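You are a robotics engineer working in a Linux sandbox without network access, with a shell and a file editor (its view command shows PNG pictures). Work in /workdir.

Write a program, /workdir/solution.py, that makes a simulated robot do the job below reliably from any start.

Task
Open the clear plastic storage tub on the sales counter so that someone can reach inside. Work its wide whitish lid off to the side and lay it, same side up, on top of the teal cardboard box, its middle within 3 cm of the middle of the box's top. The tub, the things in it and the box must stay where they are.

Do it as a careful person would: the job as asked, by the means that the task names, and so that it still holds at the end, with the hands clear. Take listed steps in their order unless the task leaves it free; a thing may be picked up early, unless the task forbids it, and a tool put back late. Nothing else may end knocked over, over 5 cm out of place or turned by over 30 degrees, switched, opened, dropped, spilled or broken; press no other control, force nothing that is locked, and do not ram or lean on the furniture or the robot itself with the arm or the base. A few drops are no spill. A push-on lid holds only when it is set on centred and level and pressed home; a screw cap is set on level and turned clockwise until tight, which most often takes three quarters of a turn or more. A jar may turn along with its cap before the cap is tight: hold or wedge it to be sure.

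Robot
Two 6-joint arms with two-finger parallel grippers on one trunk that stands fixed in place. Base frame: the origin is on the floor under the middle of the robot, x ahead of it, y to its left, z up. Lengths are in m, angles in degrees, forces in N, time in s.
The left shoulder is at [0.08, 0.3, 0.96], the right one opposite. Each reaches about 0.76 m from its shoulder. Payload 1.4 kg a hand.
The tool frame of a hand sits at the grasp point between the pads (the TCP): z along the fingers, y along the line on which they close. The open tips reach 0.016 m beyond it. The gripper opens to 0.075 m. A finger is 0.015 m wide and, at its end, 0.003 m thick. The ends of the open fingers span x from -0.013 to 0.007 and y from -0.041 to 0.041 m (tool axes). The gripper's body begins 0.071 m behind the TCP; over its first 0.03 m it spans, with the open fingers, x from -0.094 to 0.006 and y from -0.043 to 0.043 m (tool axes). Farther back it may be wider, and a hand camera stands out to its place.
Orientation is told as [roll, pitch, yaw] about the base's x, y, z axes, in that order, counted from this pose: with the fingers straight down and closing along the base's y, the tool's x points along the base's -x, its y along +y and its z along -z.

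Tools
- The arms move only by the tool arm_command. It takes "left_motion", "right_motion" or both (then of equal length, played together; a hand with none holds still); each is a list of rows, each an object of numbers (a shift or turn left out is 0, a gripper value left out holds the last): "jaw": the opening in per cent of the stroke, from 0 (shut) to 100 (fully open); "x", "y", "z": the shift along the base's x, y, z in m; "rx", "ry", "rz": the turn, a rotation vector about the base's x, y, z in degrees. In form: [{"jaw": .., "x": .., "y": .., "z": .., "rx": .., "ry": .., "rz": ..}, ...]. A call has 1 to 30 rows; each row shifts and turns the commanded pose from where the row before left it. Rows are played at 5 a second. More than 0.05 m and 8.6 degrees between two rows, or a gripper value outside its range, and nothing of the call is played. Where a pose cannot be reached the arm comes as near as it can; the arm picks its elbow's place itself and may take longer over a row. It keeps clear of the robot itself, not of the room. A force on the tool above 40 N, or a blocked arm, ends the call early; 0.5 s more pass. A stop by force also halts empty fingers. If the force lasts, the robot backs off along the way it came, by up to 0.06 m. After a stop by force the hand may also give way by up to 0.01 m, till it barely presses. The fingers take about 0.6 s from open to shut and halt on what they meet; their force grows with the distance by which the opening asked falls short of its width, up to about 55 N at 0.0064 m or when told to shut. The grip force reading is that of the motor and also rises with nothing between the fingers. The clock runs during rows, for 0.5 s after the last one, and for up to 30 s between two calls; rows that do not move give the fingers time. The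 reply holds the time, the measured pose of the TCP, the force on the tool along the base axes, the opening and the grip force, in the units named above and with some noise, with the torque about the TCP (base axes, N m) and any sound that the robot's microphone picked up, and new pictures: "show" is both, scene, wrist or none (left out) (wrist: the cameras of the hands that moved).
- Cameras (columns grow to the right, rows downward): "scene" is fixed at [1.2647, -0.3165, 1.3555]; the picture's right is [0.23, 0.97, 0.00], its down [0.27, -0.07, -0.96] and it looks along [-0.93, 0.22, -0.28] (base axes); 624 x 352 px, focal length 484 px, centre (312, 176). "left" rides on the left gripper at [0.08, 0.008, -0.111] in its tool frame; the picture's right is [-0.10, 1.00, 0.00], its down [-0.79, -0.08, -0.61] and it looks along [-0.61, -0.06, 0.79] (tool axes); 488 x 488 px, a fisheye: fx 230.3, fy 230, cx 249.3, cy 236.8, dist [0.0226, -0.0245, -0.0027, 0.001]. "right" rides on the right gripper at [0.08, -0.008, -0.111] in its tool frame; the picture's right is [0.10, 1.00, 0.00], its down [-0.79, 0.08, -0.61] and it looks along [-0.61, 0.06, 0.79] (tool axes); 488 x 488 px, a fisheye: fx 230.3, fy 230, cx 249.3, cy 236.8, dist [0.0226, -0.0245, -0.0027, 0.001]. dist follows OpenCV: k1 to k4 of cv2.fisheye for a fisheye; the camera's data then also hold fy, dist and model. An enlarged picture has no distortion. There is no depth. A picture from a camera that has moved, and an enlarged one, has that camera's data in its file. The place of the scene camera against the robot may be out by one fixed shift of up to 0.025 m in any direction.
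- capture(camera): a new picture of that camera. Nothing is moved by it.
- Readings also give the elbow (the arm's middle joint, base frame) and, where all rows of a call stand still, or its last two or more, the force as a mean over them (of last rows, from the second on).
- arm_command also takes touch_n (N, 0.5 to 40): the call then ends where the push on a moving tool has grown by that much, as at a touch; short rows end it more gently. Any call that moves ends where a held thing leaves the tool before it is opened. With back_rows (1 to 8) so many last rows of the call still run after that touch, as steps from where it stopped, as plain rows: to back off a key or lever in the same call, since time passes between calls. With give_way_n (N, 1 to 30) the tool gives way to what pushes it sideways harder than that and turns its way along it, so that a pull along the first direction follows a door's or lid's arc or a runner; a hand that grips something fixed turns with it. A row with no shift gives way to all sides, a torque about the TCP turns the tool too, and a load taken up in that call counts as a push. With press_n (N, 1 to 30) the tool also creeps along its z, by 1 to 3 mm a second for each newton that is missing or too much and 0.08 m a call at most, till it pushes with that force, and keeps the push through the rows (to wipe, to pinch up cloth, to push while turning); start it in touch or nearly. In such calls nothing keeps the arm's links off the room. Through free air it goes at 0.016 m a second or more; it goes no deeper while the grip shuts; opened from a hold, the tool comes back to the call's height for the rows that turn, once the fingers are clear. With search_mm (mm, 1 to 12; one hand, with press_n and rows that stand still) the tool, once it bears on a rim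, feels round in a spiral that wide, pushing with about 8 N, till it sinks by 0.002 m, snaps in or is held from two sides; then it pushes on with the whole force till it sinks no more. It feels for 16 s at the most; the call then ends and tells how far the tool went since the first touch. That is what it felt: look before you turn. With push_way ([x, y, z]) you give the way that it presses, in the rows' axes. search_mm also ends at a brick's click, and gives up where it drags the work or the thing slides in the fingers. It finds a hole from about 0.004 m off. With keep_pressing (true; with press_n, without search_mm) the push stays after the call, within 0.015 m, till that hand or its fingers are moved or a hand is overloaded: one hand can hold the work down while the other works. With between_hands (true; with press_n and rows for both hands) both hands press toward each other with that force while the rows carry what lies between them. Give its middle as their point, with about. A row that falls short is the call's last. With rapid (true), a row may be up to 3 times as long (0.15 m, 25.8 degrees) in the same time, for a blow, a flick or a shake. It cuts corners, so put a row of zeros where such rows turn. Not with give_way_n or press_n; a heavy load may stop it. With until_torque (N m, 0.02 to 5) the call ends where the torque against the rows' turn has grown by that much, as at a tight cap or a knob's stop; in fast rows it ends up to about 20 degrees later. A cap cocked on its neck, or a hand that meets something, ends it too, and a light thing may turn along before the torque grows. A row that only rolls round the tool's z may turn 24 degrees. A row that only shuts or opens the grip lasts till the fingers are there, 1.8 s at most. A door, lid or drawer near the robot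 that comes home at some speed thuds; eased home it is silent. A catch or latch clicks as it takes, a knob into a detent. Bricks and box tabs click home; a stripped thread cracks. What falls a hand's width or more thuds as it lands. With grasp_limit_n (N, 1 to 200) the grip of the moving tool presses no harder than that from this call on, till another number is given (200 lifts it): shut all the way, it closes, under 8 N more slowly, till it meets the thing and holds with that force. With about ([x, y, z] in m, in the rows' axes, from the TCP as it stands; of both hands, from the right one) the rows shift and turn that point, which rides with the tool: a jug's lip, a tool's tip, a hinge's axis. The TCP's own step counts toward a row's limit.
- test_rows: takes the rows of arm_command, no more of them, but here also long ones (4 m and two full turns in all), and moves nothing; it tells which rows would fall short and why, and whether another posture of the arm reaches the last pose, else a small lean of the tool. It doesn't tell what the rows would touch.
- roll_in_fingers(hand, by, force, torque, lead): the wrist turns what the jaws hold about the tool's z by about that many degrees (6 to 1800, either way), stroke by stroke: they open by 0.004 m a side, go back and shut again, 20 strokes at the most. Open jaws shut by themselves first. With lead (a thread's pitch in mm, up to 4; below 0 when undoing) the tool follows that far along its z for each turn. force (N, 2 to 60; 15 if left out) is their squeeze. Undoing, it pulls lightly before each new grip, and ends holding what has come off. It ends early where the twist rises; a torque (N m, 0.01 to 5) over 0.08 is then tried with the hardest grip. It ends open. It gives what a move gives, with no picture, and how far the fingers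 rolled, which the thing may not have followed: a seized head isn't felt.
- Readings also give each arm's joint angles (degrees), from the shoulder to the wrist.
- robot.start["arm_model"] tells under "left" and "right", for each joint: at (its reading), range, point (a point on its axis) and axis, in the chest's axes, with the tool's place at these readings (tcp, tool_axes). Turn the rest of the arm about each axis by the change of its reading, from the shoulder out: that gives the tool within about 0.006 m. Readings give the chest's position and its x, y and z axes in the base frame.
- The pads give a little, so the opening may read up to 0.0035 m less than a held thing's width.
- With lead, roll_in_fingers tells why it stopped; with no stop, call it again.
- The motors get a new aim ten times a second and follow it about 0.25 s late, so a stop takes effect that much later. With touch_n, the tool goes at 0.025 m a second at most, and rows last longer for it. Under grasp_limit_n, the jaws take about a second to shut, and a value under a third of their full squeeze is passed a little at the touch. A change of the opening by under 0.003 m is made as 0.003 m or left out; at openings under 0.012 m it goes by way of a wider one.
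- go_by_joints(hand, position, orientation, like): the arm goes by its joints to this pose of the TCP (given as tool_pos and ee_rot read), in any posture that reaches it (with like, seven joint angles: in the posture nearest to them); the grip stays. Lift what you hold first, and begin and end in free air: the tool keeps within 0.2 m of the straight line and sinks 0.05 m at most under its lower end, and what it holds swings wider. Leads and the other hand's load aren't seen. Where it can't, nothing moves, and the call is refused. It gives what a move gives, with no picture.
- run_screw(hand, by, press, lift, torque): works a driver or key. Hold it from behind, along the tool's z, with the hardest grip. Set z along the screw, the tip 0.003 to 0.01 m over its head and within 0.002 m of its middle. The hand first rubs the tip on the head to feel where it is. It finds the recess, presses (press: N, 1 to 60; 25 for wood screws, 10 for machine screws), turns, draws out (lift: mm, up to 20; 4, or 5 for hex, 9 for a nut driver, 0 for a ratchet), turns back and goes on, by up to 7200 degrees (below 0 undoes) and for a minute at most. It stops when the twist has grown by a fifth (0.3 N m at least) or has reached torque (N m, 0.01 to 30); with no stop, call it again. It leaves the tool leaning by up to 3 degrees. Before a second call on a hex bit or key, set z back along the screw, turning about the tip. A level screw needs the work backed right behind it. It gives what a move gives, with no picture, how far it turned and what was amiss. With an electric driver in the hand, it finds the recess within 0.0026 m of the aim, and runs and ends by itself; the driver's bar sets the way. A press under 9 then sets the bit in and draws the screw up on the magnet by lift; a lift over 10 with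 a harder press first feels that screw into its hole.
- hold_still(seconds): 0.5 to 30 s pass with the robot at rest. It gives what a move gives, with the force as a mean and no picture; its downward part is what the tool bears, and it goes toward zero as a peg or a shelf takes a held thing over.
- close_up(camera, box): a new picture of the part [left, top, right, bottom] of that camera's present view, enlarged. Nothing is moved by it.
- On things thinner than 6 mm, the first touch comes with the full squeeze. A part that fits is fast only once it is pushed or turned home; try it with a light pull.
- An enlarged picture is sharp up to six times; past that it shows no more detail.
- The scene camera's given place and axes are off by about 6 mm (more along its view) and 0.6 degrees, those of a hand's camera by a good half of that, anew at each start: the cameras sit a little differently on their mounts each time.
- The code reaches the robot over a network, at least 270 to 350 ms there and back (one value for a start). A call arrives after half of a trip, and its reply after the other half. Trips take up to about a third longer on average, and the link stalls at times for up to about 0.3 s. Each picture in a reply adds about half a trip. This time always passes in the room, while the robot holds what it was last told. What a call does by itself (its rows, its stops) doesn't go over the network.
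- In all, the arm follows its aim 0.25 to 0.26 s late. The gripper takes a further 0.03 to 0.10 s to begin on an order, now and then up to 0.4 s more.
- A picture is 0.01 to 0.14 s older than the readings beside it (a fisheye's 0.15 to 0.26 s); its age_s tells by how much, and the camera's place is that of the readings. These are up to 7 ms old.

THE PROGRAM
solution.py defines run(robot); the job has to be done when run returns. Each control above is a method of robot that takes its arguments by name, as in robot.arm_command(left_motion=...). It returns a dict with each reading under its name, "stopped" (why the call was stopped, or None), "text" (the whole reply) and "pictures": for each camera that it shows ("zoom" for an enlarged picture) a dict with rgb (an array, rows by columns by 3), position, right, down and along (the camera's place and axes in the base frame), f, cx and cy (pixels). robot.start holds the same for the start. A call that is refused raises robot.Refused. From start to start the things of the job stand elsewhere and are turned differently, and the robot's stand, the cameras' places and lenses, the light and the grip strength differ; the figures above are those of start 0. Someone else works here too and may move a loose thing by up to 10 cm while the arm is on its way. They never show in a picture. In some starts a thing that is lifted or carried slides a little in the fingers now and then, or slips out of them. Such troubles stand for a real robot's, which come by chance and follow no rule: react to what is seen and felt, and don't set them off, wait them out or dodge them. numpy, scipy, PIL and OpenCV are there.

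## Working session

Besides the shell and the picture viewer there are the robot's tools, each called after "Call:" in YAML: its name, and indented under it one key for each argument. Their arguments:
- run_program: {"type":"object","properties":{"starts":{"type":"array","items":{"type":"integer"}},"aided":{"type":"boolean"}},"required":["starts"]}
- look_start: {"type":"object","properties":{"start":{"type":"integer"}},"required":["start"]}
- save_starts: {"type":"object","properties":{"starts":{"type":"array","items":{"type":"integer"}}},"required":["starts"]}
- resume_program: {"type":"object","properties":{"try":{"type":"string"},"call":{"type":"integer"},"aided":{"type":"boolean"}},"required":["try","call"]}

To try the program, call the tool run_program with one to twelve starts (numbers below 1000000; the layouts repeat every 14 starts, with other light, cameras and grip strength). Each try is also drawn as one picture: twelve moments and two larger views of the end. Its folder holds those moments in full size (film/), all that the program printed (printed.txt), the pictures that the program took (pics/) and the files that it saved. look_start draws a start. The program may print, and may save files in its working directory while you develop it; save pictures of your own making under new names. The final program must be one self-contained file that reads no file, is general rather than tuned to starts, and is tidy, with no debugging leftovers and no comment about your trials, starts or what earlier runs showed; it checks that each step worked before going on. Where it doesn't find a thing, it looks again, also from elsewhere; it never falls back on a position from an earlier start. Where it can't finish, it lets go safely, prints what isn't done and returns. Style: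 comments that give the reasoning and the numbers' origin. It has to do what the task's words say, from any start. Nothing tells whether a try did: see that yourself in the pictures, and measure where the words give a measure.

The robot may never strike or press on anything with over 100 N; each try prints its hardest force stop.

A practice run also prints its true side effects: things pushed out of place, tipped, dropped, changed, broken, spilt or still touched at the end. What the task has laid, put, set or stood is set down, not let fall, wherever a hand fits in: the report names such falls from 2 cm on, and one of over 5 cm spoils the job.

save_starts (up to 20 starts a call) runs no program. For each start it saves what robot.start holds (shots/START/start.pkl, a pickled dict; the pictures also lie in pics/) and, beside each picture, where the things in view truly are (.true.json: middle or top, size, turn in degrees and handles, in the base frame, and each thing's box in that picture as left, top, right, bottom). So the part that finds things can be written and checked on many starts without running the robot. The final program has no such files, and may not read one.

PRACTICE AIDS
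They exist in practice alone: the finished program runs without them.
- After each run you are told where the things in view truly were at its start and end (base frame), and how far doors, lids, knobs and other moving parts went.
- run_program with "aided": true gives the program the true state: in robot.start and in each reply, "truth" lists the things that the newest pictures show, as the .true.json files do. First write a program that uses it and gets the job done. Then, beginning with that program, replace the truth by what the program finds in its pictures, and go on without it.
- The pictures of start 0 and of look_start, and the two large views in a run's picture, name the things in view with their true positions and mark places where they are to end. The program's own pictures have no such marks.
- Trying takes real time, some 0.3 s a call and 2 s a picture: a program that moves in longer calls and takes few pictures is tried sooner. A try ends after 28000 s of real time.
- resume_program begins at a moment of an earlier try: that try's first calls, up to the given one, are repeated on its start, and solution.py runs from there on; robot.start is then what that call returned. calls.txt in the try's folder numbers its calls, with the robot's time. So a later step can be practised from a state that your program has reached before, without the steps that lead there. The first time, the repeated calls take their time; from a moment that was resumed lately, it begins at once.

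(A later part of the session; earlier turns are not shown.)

```bash
cd /workdir && cut -c1-260 runs/015_start0/log.txt
```

```text
[   0.0] capture {'camera': 'scene'} new_scene<look_widely<find<look_around lid [0.55, 0.15, 1.035] -90.0 0 | box [0.584, -0.079, 0.975] 30.0 0 | tub [0.55, 0.15, 0.975] -90.0 0
[   0.0]    locate box [624 352] score 0.89 pos [ 0.5813 -0.0734  0.9788] yaw 28.9 tilt 0.3 from-exp [ 31.3 -73.4   3.8] err [-2.7  5.6  3.8] -1.1 (0.8s)
[   0.0] close_up {'camera': 'scene', 'box': [267, 188, 449, 352]} look_closely<look_widely<find<look_around lid [0.55, 0.15, 1.035] -90.0 0 | box [0.584, -0.079, 0.975] 30.0 0 | tub [0.55, 0.15, 0.975] -90.0 0
[   0.0]    locate box [624 352] score 0.91 pos [ 0.5815 -0.0735  0.9789] yaw 28.7 tilt 0.3 from-exp [ 0.3 -0.1  0.1] err [-2.5  5.5  3.9] -1.3 (0.9s)
[   0.0] capture {'camera': 'scene'} new_scene<look_widely<find<look_around lid [0.55, 0.15, 1.035] -90.0 0 | box [0.584, -0.079, 0.975] 30.0 0 | tub [0.55, 0.15, 0.975] -90.0 0
[   0.0]    locate lid [624 352] score 0.98 pos [0.5524 0.1554 1.0412] yaw -0.8 tilt 0.3 from-exp [  2.4 155.4   5.7] err [2.4 5.4 6.2] -0.8 (1.3s)
[   0.0] close_up {'camera': 'scene', 'box': [367, 162, 602, 281]} look_closely<look_widely<find<look_around lid [0.55, 0.15, 1.035] -90.0 0 | box [0.584, -0.079, 0.975] 30.0 0 | tub [0.55, 0.15, 0.975] -90.0 0
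[   0.0]    locate lid [624 352] score 0.98 pos [0.5535 0.1548 1.0415] yaw -0.7 tilt 0.2 from-exp [ 1.1 -0.6  0.3] err [3.5 4.8 6.5] -0.7 (0.6s)
[   8.8] l swing<stand_by<hover<align_from<slide_lid n10 d[ 74.  68. 247.] jaw None -> [0.3818, 0.3706, 1.2768] [-0.9, -64.4, -18.9] F [-0.6, -4.1, -8.5] gap 0.0751 
[  12.3] l swing<hover<align_from<slide_lid n13 d[ 114. -198. -116.] jaw 0 -> [0.4908, 0.1733, 1.1687] [40.5, -0.7, -106.8] F [-0.2, 1.1, 2.5] gap 0.0 
[  12.3] capture {'camera': 'left'} view<align_from<slide_lid lid [0.55, 0.15, 1.035] -90.0 0 | box [0.584, -0.079, 0.975] 30.0 0 | tub [0.55, 0.15, 0.975] -90.0 0
[  12.3] close_up {'camera': 'scene', 'box': [367, 162, 602, 281]} look_closely<find<confirm<align_from<slide_lid lid [0.55, 0.15, 1.035] -90.0 0 | box [0.584, -0.079, 0.975] 30.0 0 | tub [0.55, 0.15, 0.975] -90.0 0
[  12.3]    locate lid [624 352] score 0.98 pos [0.554  0.1543 1.0416] yaw -0.9 tilt 0.2 from-exp [ 0.5 -0.4  0.1] err [4.  4.3 6.6] -0.9 (0.4s)
[  12.3]    locate lid fish score 0.93 pos [0.553  0.1455 1.0389] yaw -0.1 tilt 1.5 from-exp [-0.5 -9.2 -2.6] err [ 3.  -4.5  3.9] -0.1 (0.9s)
[  12.3]    correct left [ 4.1 11.1  3.8] [-0.5  1.5 -0.6]
[  16.4] l shift<line<settle<slide_lid n5 d[ 41. -27. -68.] jaw None -> [0.5329, 0.1465, 1.1025] [41.2, 1.1, -106.1] F [-1.0, 1.5, 1.3] gap 0.0 
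[  16.4] close_up {'camera': 'scene', 'box': [367, 162, 602, 281]} look_closely<find<confirm<slide_lid lid [0.55, 0.15, 1.035] -90.0 0 | box [0.584, -0.079, 0.975] 30.0 0 | tub [0.55, 0.15, 0.975] -90.0 0
[  16.4]    locate lid [624 352] score 0.97 pos [0.554  0.1544 1.0416] yaw -0.9 tilt 0.2 from-exp [ 0.5 -0.4  0.1] err [4.  4.4 6.6] -0.9 (0.4s)
[  18.8] l shift<line<slide_lid n4 d[ -1.   0. -35.] jaw None -> [0.5354, 0.1454, 1.0598] [40.8, 1.3, -105.7] F [5.3, -2.2, 3.3] gap 0.0 
[  20.4] l shift<press_down<slide_lid n4 d[ -6.   2. -16.] jaw None -> [0.5346, 0.1451, 1.0582] [43.6, 1.1, -105.5] F [4.2, -1.5, 4.6] gap 0.0 
[  22.1] l shift<press_down<slide_lid n4 d[ -6.   2. -16.] jaw None -> [0.5343, 0.145, 1.0569] [46.4, 1.0, -105.3] F [3.7, -0.5, 5.8] gap 0.0 
[  23.7] l shift<press_down<slide_lid n4 d[ -6.   2. -16.] jaw None -> [0.5345, 0.1448, 1.0558] [49.3, 0.7, -105.2] F [1.6, -1.2, 8.0] gap 0.0 
[  26.5] l shift<draw_lid<slide_lid n10 d[-58.   1.   0.] jaw None -> [0.4819, 0.1443, 1.0555] [50.5, 0.7, -105.1] F [4.2, -0.8, 6.1] gap 0.0 
[  26.5] close_up {'camera': 'scene', 'box': [362, 158, 590, 274]} look_closely<draw_lid<slide_lid lid [0.548, 0.15, 1.035] -90.0 0 | box [0.584, -0.079, 0.975] 30.0 0 | tub [0.55, 0.15, 0.975] -90.0 0
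[  26.5]    locate lid [624 352] score 0.90 pos [0.5508 0.155  1.0412] yaw -0.7 tilt 0.1 from-exp [23.5  0.5 -0.2] err [2.8 5.  6.2] -0.7 (0.3s)
[  29.3] l shift<slide_lid n6 d[22. -7. 54.] jaw None -> [0.4792, 0.144, 1.068] [41.3, 1.8, -105.9] F [-3.8, 2.7, -3.2] gap 0.0 
[  30.7] l shift<slide_lid n3 d[ 0.  0. 50.] jaw None -> [0.4795, 0.1441, 1.1173] [41.2, 1.5, -105.8] F [-8.2, 4.0, -6.5] gap 0.0 
[  34.4] l swing<stand_by<slide_lid n13 d[-99. 226. 162.] jaw None -> [0.3826, 0.3701, 1.2779] [0.2, -64.8, -20.6] F [-2.3, -3.0, -7.9] gap 0.0 
[  34.4] close_up {'camera': 'scene', 'box': [367, 162, 601, 280]} look_closely<find<look_around lid [0.547, 0.149, 1.035] -90.0 0 | box [0.584, -0.079, 0.975] 30.0 0 | tub [0.55, 0.15, 0.975] -90.0 0
[  34.4]    locate lid [624 352] score 0.99 pos [0.55   0.1542 1.0415] yaw -0.9 tilt 0.1 from-exp [-0.8 -0.8  0.3] err [3.  5.2 6.5] -0.9 (0.3s)
[  34.4] close_up {'camera': 'scene', 'box': [267, 188, 449, 352]} look_closely<find<look_at_box<look_around lid [0.547, 0.149, 1.035] -90.0 0 | box [0.584, -0.079, 0.975] 30.0 0 | tub [0.55, 0.15, 0.975] -90.0 0
[  34.4]    locate box [624 352] score 0.92 pos [ 0.5816 -0.0735  0.9789] yaw 28.7 tilt 0.3 from-exp [0. 0. 0.] err [-2.4  5.5  3.9] -1.3 (0.4s)
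[  34.4] capture {'camera': 'scene'} new_scene<look_at_tub<look_at_tub<look_around lid [0.547, 0.149, 1.035] -90.0 0 | box [0.584, -0.079, 0.975] 30.0 0 | tub [0.55, 0.15, 0.975] -90.0 0
[  34.4]    tub [0.5535 0.1548 0.981 ] -0.7 
[  40.5] l swing<hover<align_from<slide_lid n13 d[ 106. -210. -120.] jaw 0 -> [0.4844, 0.1609, 1.1616] [41.5, -0.1, -105.8] F [2.9, -1.5, 4.2] gap 0.0 
[  40.5] capture {'camera': 'left'} view<align_from<slide_lid lid [0.547, 0.149, 1.035] -90.0 0 | box [0.584, -0.079, 0.975] 30.0 0 | tub [0.55, 0.15, 0.975] -90.0 0
[  40.5] close_up {'camera': 'scene', 'box': [366, 162, 600, 280]} look_closely<find<confirm<align_from<slide_lid lid [0.547, 0.149, 1.035] -90.0 0 | box [0.584, -0.079, 0.975] 30.0 0 | tub [0.55, 0.15, 0.975] -90.0 0
[  40.5]    locate lid [624 352] score 0.98 pos [0.5505 0.1537 1.0416] yaw -1.0 tilt 0.2 from-exp [ 0.5 -0.5  0.1] err [3.5 4.7 6.6] -1.0 (0.3s)
[  40.5]    locate lid fish score 0.93 pos [0.5494 0.1529 1.043 ] yaw -0.6 tilt 0.1 from-exp [-0.6 -1.3  1.4] err [2.4 3.9 8. ] -0.6 (0.9s)
[  40.5]    correct left [ 5.3 12.8  2.6] [-0.5  1.7 -0.9]
[  44.3] l shift<line<settle<slide_lid n4 d[ 43. -16. -60.] jaw None -> [0.5269, 0.144, 1.1046] [41.6, 1.0, -105.6] F [0.6, -0.5, 3.7] gap 0.0 
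[  44.3] close_up {'camera': 'scene', 'box': [366, 162, 600, 280]} look_closely<find<confirm<slide_lid lid [0.547, 0.149, 1.035] -90.0 0 | box [0.584, -0.079, 0.975] 30.0 0 | tub [0.55, 0.15, 0.975] -90.0 0
[  44.3]    locate lid [624 352] score 0.97 pos [0.5504 0.1539 1.0416] yaw -1.0 tilt 0.2 from-exp [ 0.3 -0.3  0.1] err [3.4 4.9 6.6] -1.0 (0.3s)
[  46.7] l shift<line<slide_lid n4 d[  0.   1. -36.] jaw None -> [0.5301, 0.1424, 1.0596] [40.7, 1.3, -105.6] F [4.9, -3.0, 2.3] gap 0.0 
[  48.4] l shift<press_down<slide_lid n4 d[ -6.   2. -16.] jaw None -> [0.5289, 0.1419, 1.0582] [43.5, 0.8, -105.7] F [3.6, -3.0, 4.3] gap 0.0 
[  50.0] l shift<press_down<slide_lid n4 d[ -6.   2. -16.] jaw None -> [0.5287, 0.1422, 1.0572] [46.3, 0.7, -105.7] F [4.5, -2.4, 6.5] gap 0.0 
[  51.6] l shift<press_down<slide_lid n4 d[ -6.   2. -16.] jaw None -> [0.5302, 0.1425, 1.056] [49.5, 0.8, -105.3] F [3.4, -1.8, 7.2] gap 0.0 
[  53.0] l shift<press_down<slide_lid n3 d[ -5.   1. -14.] jaw None -> [0.5298, 0.1423, 1.0548] [52.1, 0.6, -105.1] F [1.9, -1.4, 8.6] gap 0.0 
[  55.8] l shift<draw_lid<slide_lid n10 d[-55.   1.   0.] jaw None -> [0.4821, 0.1435, 1.0547] [53.2, 0.8, -104.9] F [4.7, 0.0, 7.2] gap 0.0 
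[  55.8] close_up {'camera': 'scene', 'box': [362, 158, 590, 274]} look_closely<draw_lid<slide_lid lid [0.506, 0.151, 1.035] -90.0 0 | box [0.584, -0.079, 0.975] 30.0 0 | tub [0.55, 0.15, 0.975] -90.0 0
[  55.8]    locate lid [624 352] score 0.89 pos [0.5094 0.1567 1.0415] yaw -0.8 tilt 0.1 from-exp [-16.9   1.9   0. ] err [3.4 5.7 6.5] -0.8 (0.2s)
[  58.0] l shift<draw_lid<slide_lid n3 d[-14.  -1.   0.] jaw None -> [0.4687, 0.1424, 1.0547] [53.3, 0.7, -104.7] F [5.3, -1.1, 7.9] gap 0.0 
[  58.0] close_up {'camera': 'scene', 'box': [358, 155, 581, 267]} look_closely<draw_lid<slide_lid lid [0.496, 0.15, 1.035] -92.0 0 | box [0.584, -0.079, 0.975] 30.0 0 | tub [0.55, 0.15, 0.975] -90.0 0
[  58.0]    locate lid [624 352] score 0.89 pos [0.4993 0.1554 1.0415] yaw -2.3 tilt 0.1 from-exp [-3.3 -0.7 -0.1] err [3.3 5.4 6.5] -0.3 (0.2s)
[  61.0] l shift<slide_lid n8 d[29. -7. 67.] jaw None -> [0.466, 0.1432, 1.068] [41.4, 2.1, -106.1] F [-2.8, 1.4, -3.5] gap 0.0 
[  62.5] l shift<slide_lid n3 d[ 0.  0. 50.] jaw None -> [0.4668, 0.1435, 1.1179] [41.4, 1.9, -105.9] F [-4.9, 3.1, -4.5] gap 0.0 
[  65.9] l swing<stand_by<slide_lid n13 d[-87. 227. 162.] jaw None -> [0.3832, 0.3713, 1.2794] [0.2, -65.1, -20.4] F [1.8, -0.7, 0.8] gap 0.0 
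[  65.9] close_up {'camera': 'scene', 'box': [358, 155, 579, 266]} look_closely<find<look_around lid [0.495, 0.149, 1.035] -92.0 0 | box [0.584, -0.079, 0.975] 30.0 0 | tub [0.55, 0.15, 0.975] -90.0 0
[  65.9]    locate lid [624 352] score 0.99 pos [0.4993 0.1546 1.0418] yaw -2.6 tilt 0.1 from-exp [-0.  -0.8  0.3] err [4.3 5.6 6.8] -0.6 (0.2s)
[  65.9] close_up {'camera': 'scene', 'box': [267, 188, 449, 352]} look_closely<find<look_at_box<look_around lid [0.495, 0.149, 1.035] -92.0 0 | box [0.584, -0.079, 0.975] 30.0 0 | tub [0.55, 0.15, 0.975] -90.0 0
[  65.9]    locate box [624 352] score 0.92 pos [ 0.5816 -0.0735  0.9789] yaw 28.7 tilt 0.3 from-exp [0. 0. 0.] err [-2.4  5.5  3.9] -1.3 (0.2s)
[  65.9] capture {'camera': 'scene'} new_scene<look_at_tub<look_at_tub<look_around lid [0.495, 0.149, 1.035] -92.0 0 | box [0.584, -0.079, 0.975] 30.0 0 | tub [0.55, 0.15, 0.975] -90.0 0
[  65.9]    tub [0.5535 0.1548 0.981 ] -0.7 
[  70.4] r swing<stand_by<hover<align_from<take_lid<move_lid n7 d[ 63.  63. 126.] jaw None -> [0.2994, -0.4006, 1.1558] [15.5, -36.2, -35.2] F [0.3, -4.0, 2.1] gap 0.0751 
[  74.5] r swing<hover<align_from<take_lid<move_lid n16 d[ 81. 479.  46.] jaw 70 -> [0.38, 0.0776, 1.2117] [80.6, -0.4, -63.5] F [-1.4, -2.7, 0.8] gap 0.0529 
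[  74.5] capture {'camera': 'right'} view<align_from<take_lid<move_lid lid [0.495, 0.149, 1.035] -92.0 0 | box [0.584, -0.079, 0.975] 30.0 0 | tub [0.55, 0.15, 0.975] -90.0 0
[  74.5] close_up {'camera': 'scene', 'box': [357, 155, 578, 266]} look_closely<find<confirm<align_from<take_lid<move_lid lid [0.495, 0.149, 1.035] -92.0 0 | box [0.584, -0.079, 0.975] 30.0 0 | tub [0.55, 0.15, 0.975] -90.0 0
[  74.5]    locate lid [624 352] score 0.98 pos [0.4987 0.1551 1.0416] yaw -2.5 tilt 0.1 from-exp [-0.6  0.5 -0.2] err [3.7 6.1 6.6] -0.5 (0.2s)
[  74.5]    locate lid fish score 0.98 pos [0.4953 0.1463 1.0307] yaw -1.0 tilt 1.3 from-exp [ -4.1  -8.3 -11.1] err [ 0.3 -2.7 -4.3] 1.0 (0.5s)
[  74.5]    correct right [ 3.4  7.5 10.3] [ 1.3  0.4 -1.6]
[  74.5] close_up {'camera': 'scene', 'box': [267, 188, 449, 352]} look_closely<find<look_at_box<take_lid<move_lid lid [0.495, 0.149, 1.035] -92.0 0 | box [0.584, -0.079, 0.975] 30.0 0 | tub [0.55, 0.15, 0.975] -90.0 0
[  74.5]    locate box [624 352] score 0.92 pos [ 0.5813 -0.0734  0.9788] yaw 28.6 tilt 0.3 from-exp [-0.2  0.1 -0.1] err [-2.7  5.6  3.8] -1.4 (0.2s)
[  79.2] r shift<line<take_lid<move_lid n7 d[ -43.  -28. -115.] jaw None -> [0.3381, 0.05, 1.0961] [89.8, -1.0, -61.2] F [0.0, 0.8, 3.8] gap 0.0529 
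[  80.8] r shift<line<settle<take_lid<move_lid n4 d[ -1.  -0. -65.] jaw None -> [0.3372, 0.0508, 1.0294] [89.8, -1.4, -61.2] F [-0.4, -1.9, 3.7] gap 0.0529 
[  80.8] close_up {'camera': 'scene', 'box': [357, 155, 578, 266]} look_closely<find<confirm<take_lid<move_lid lid [0.495, 0.149, 1.035] -92.0 0 | box [0.584, -0.079, 0.975] 30.0 0 | tub [0.55, 0.15, 0.975] -90.0 0
[  80.8]    locate lid [624 352] score 0.98 pos [0.4989 0.1549 1.0417] yaw -2.6 tilt 0.1 from-exp [-0.5  0.3 -0.1] err [3.9 5.9 6.7] -0.6 (0.2s)
[  83.9] r shift<line<settle<take_lid<move_lid n8 d[75. 38.  2.] jaw None -> [0.4094, 0.0877, 1.0309] [90.1, -1.4, -61.4] F [-3.7, -3.0, 1.0] gap 0.0529 
[  85.2] r set_jaw<take_lid<move_lid n1 d[0. 0. 0.] jaw 30 -> [0.41, 0.0877, 1.0299] [89.9, -1.5, -61.1] F [-2.7, -0.7, 0.5] gap 0.0229 
[  86.4] r set_jaw<take_lid<move_lid n1 d[0. 0. 0.] jaw 0 -> [0.4099, 0.0876, 1.0309] [90.1, -1.4, -61.2] F [-2.3, -2.0, 0.1] gap 0.0104 
[  88.6] r shift<line<settle<lift_lid<move_lid n7 d[ 0.  0. 65.] jaw None -> [0.4111, 0.0896, 1.0744] [87.1, -2.6, -60.9] F [0.3, 0.6, -3.5] gap 0.0104 
[  90.1] r shift<line<settle<lift_lid<move_lid n3 d[-1. -2. 21.] jaw None -> [0.4116, 0.0877, 1.0933] [89.2, -1.8, -61.1] F [0.0, 0.3, -1.1] gap 0.0104 
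[  90.1] close_up {'camera': 'scene', 'box': [359, 127, 584, 231]} look_closely<look_at_held_lid<lift_lid<move_lid lid [0.497, 0.151, 1.096] -92.0 2 | box [0.584, -0.079, 0.975] 30.0 0 | tub [0.55, 0.15, 0.975] -90.0 0
[  90.1]    locate lid [624 352] score 0.98 pos [0.5016 0.155  1.1026] yaw -2.6 tilt 1.4 from-exp [ 0.4 -0.   0.1] err [4.6 4.  6.6] -0.6 (0.4s)
[  90.1] close_up {'camera': 'scene', 'box': [267, 188, 449, 352]} look_closely<find<look_at_box<move_lid lid [0.497, 0.151, 1.096] -92.0 2 | box [0.584, -0.079, 0.975] 30.0 0 | tub [0.55, 0.15, 0.975] -90.0 0
[  90.1]    locate box [624 352] score 0.92 pos [ 0.5816 -0.0735  0.9789] yaw 28.7 tilt 0.3 from-exp [ 0.3 -0.1  0.1] err [-2.4  5.5  3.9] -1.3 (0.2s)
[  90.1] capture {'camera': 'scene'} new_scene<look_at_tub<look_at_tub<move_lid lid [0.497, 0.151, 1.096] -92.0 1 | box [0.584, -0.079, 0.975] 30.0 0 | tub [0.55, 0.15, 0.975] -90.0 0
[  90.1]    tub [0.5535 0.1548 0.981 ] -0.7 
[  95.7] r shift<line<settle<set_lid_on_box<move_lid n13 d[  84. -240.    3.] jaw None -> [0.4934, -0.1524, 1.1089] [90.3, 0.9, -59.0] F [-5.1, 1.3, -1.2] gap 0.0104 
[  96.7] r shift<line<settle<set_lid_on_box<move_lid n1 d[  2.  -0. -13.] jaw None -> [0.4945, -0.1523, 1.0971] [88.8, 0.0, -58.0] F [-0.2, -0.3, -1.3] gap 0.0104 
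[  96.7] close_up {'camera': 'scene', 'box': [247, 142, 482, 264]} look_closely<look_at_held_lid<set_lid_on_box<move_lid lid [0.577, -0.086, 1.102] -89.0 1 | box [0.584, -0.079, 0.975] 30.0 0 | tub [0.55, 0.15, 0.975] -90.0 0
[  96.7]    locate lid [624 352] score 0.99 pos [ 0.5791 -0.0819  1.108 ] yaw 0.5 tilt 0.8 from-exp [-2.1 -1.6  1.8] err [2.1 4.1 6. ] -0.5 (0.4s)
[  96.7] close_up {'camera': 'scene', 'box': [267, 188, 449, 352]} look_closely<find<set_lid_on_box<move_lid lid [0.577, -0.086, 1.102] -89.0 1 | box [0.584, -0.079, 0.975] 30.0 0 | tub [0.55, 0.15, 0.975] -90.0 0
[  96.7]    locate box [624 352] score 0.83 pos [ 0.582  -0.0735  0.9789] yaw 29.1 tilt 0.6 from-exp [ 0.4 -0.   0. ] err [-2.   5.5  3.9] -0.9 (0.3s)
[  99.6] r shift<line<settle<set_lid_on_box<move_lid n2 d[  3.   1. -33.] jaw None -> [0.4986, -0.152, 1.0674] [88.6, -0.8, -58.2] F [-0.2, 0.3, 1.7] gap 0.0104 
[  99.6] close_up {'camera': 'scene', 'box': [247, 158, 480, 283]} look_closely<look_at_held_lid<set_lid_on_box<move_lid lid [0.582, -0.086, 1.072] -89.0 0 | box [0.584, -0.079, 0.975] 30.0 0 | tub [0.55, 0.15, 0.975] -90.0 0
[  99.6]    locate lid [624 352] score 0.99 pos [ 0.583  -0.0825  1.078 ] yaw 0.2 tilt 0.2 from-exp [-0.4 -0.6  0.3] err [1.  3.5 6. ] -0.8 (0.6s)
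[ 102.0] r shift<line<lower_lid<set_lid_on_box<move_lid n3 d[ -0.   1. -27.] jaw None -> [0.5, -0.1519, 1.0412] [88.7, -0.8, -58.2] F [0.3, 0.0, 2.2] gap 0.0104 
[ 103.3] r shift<lower_lid<set_lid_on_box<move_lid n2 d[ 0.  0. -6.] jaw None -> [0.5008, -0.1511, 1.0349] [88.7, -0.9, -58.2] F [-0.1, 0.0, 1.9] gap 0.0104 
[ 104.5] r shift<lower_lid<set_lid_on_box<move_lid n2 d[ 0.  0. -6.] jaw None -> [0.4997, -0.1517, 1.0306] [88.9, -1.0, -58.2] F [0.3, 0.8, 2.9] gap 0.0104 
[ 105.7] r shift<lower_lid<set_lid_on_box<move_lid n2 d[ 0.  0. -6.] jaw None -> [0.5005, -0.1508, 1.03] [90.1, -1.5, -58.2] F [-0.5, 0.0, 3.0] gap 0.0104 
[ 105.7] close_up {'camera': 'scene', 'box': [248, 177, 479, 305]} look_closely<look_at_held_lid<set_lid_on_box<move_lid lid [0.584, -0.086, 1.038] -89.0 2 | box [0.584, -0.079, 0.975] 30.0 0 | tub [0.55, 0.15, 0.975] -90.0 0
[ 105.7]    locate lid [624 352] score 0.99 pos [ 0.5852 -0.0824  1.0436] yaw 0.3 tilt 1.4 from-exp [ 0.3 -1.   0.5] err [1.2 3.6 5.6] -0.7 (0.8s)
[ 105.7] close_up {'camera': 'scene', 'box': [268, 188, 449, 352]} look_closely<look_at_box<set_lid_on_box<move_lid lid [0.584, -0.086, 1.038] -89.0 1 | box [0.584, -0.079, 0.975] 30.0 0 | tub [0.55, 0.15, 0.975] -90.0 0
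[ 105.7]    locate box [624 352] score 0.79 pos [ 0.5809 -0.073   0.9784] yaw 28.7 tilt 0.6 from-exp [-1.1  0.5 -0.6] err [-3.1  6.   3.4] -1.3 (0.3s)
[ 109.0] r set_jaw<withdraw<move_lid n1 d[0. 0. 0.] jaw 22 -> [0.5007, -0.1517, 1.0303] [90.3, -1.6, -58.5] F [-0.2, -0.8, 1.4] gap 0.0163 
[ 110.4] r set_jaw<withdraw<move_lid n1 d[0. 0. 0.] jaw 95 -> [0.501, -0.1516, 1.0288] [90.3, -1.8, -58.5] F [0.4, -0.2, -0.7] gap 0.071 
[ 111.4] r shift<line<withdraw<move_lid n1 d[-0.  1.  7.] jaw None -> [0.4996, -0.1512, 1.0273] [89.0, -1.0, -58.4] F [0.8, -0.7, -3.4] gap 0.071 
[ 113.8] r shift<line<withdraw<move_lid n8 d[-81. -47.   9.] jaw None -> [0.4214, -0.1974, 1.0428] [90.4, -1.9, -58.2] F [3.5, 1.1, -1.2] gap 0.071 
[ 115.8] r shift<withdraw<move_lid n6 d[  0.   0. 110.] jaw None -> [0.4199, -0.1983, 1.1466] [89.6, -1.3, -58.2] F [-0.4, 0.7, -2.1] gap 0.071 
[ 118.9] r swing<stand_by<withdraw<move_lid n11 d[-120. -202.   14.] jaw None -> [0.2995, -0.3988, 1.1655] [16.7, -37.1, -35.1] F [0.7, 0.9, -1.0] gap 0.071 
[ 118.9] close_up {'camera': 'scene', 'box': [247, 178, 478, 310]} look_closely<find<look_around lid [0.584, -0.086, 1.035] -89.0 0 | box [0.584, -0.079, 0.975] 30.0 0 | tub [0.55, 0.15, 0.975] -90.0 0
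[ 118.9]    locate lid [624 352] score 0.98 pos [ 0.5841 -0.0817  1.0406] yaw 0.3 tilt 0.3 from-exp [-1.   0.6  1.7] err [0.1 4.3 5.6] -0.7 (0.4s)
[ 118.9] close_up {'camera': 'scene', 'box': [267, 188, 449, 352]} look_closely<look_at_box<look_around lid [0.584, -0.086, 1.035] -89.0 0 | box [0.584, -0.079, 0.975] 30.0 0 | tub [0.55, 0.15, 0.975] -90.0 0
[ 118.9]    locate box [624 352] score 0.81 pos [ 0.5803 -0.0729  0.978 ] yaw 28.5 tilt 0.6 from-exp [-0.6  0.1 -0.3] err [-3.7  6.1  3. ] -1.5 (0.2s)
[ 118.9] capture {'camera': 'scene'} new_scene<look_at_tub<look_at_tub<look_around lid [0.584, -0.086, 1.035] -89.0 0 | box [0.584, -0.079, 0.975] 30.0 0 | tub [0.55, 0.15, 0.975] -90.0 0
[ 118.9]    tub [0.5535 0.1548 0.981 ] -0.7 
[ 118.9] PRINT Done: the lid lies on the box, 10 mm from its middle.
```

View /workdir/runs/015_start0/film.png

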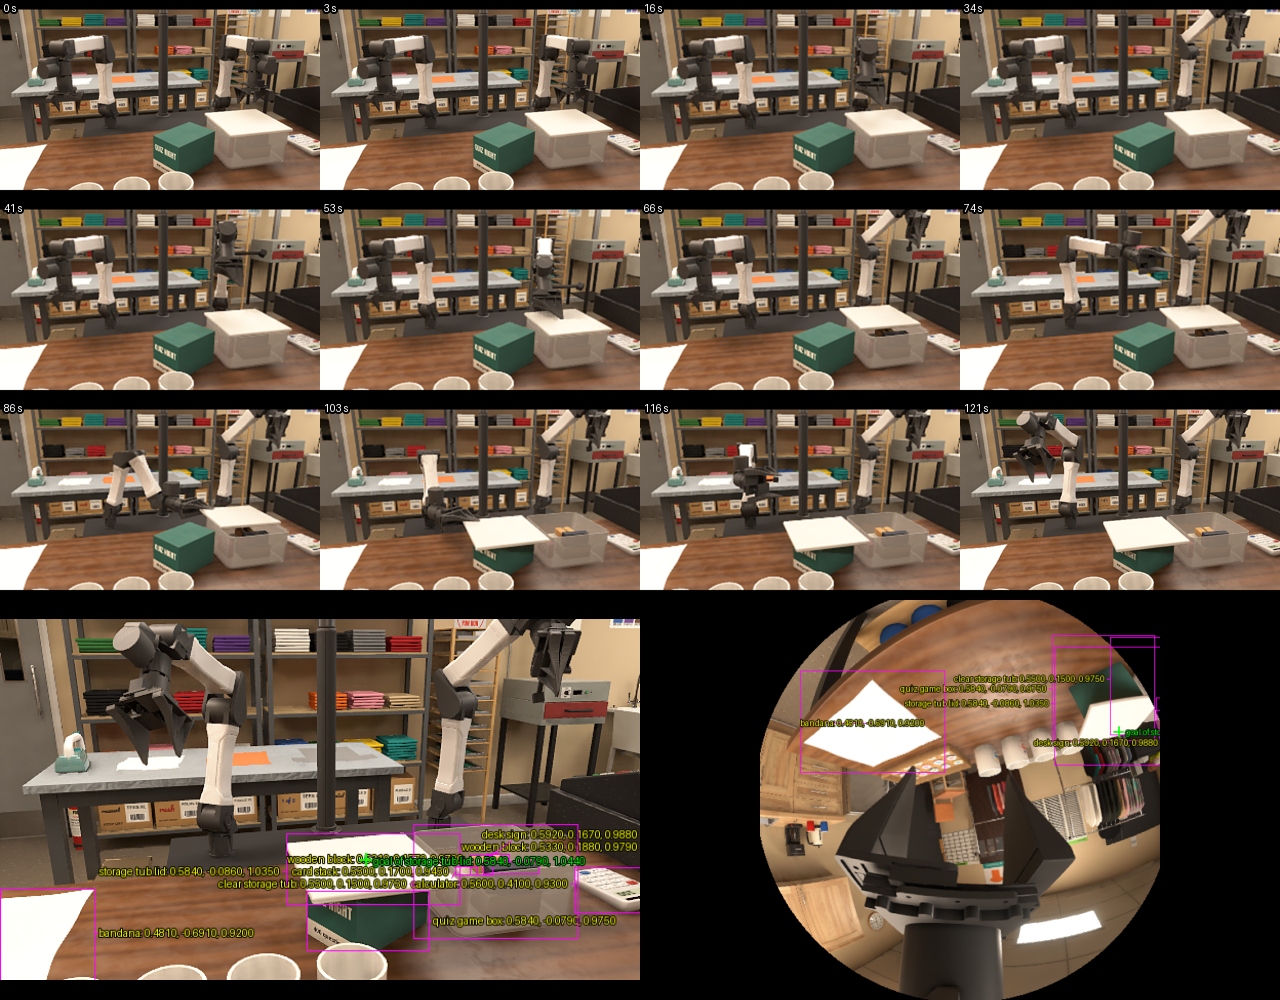

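```bash
cd /workdir && cat dev/e4.py; for d in runs/013* runs/014*; do echo == $d; cut -c1-200 $d/log.txt | grep -E "press|drag|near" | awk '{print}' | sed 's/| box.*| tub/| tub/' | cut -c1-175; done | head -120
```

```text
def do(s):
    L='left';H='right'
    lid=s.lid()
    s.travel(H,np.array([0.30,-0.40,1.16]),hand_rot(-10,50,20),jaw=70,tag='rise')
    for yaw,dip,roll,d in [(25,40,90,(-0.10,-0.05,0.14)),(25,20,90,(-0.11,-0.05,0.16)),(25,0,90,(-0.13,-0.05,0.16)),(5,20,90,(-0.11,-0.05,0.16)),(5,45,90,(-0.09,-0.05,0.14)),(45,50,90,(-0.09,-0.06,0.13)),(45,15,90,(-0.11,-0.08,0.16)),(45,45,30,(-0.14,-0.12,0.12)),(25,25,60,(-0.13,-0.07,0.14)),(25,0,90,(-0.17,-0.07,0.12))]:
        p=lid.c+d; R=hand_rot(yaw,dip,roll)
        if s.arm[H].ik(p,R) is None: continue
        s.travel(H,p,R,tag='go')
        l=s.last; r=s.r.capture(camera=H); s.data.append((f'{yaw}_{dip}_{roll}',{**l,**r}))
Job.do=do
== runs/013_start11
== runs/013_start13
== runs/013_start4
== runs/013_start6
== runs/013_start7
== runs/013_start9
== runs/014_start13
== runs/014_start4
== runs/014_start7
== runs/014_start9
```

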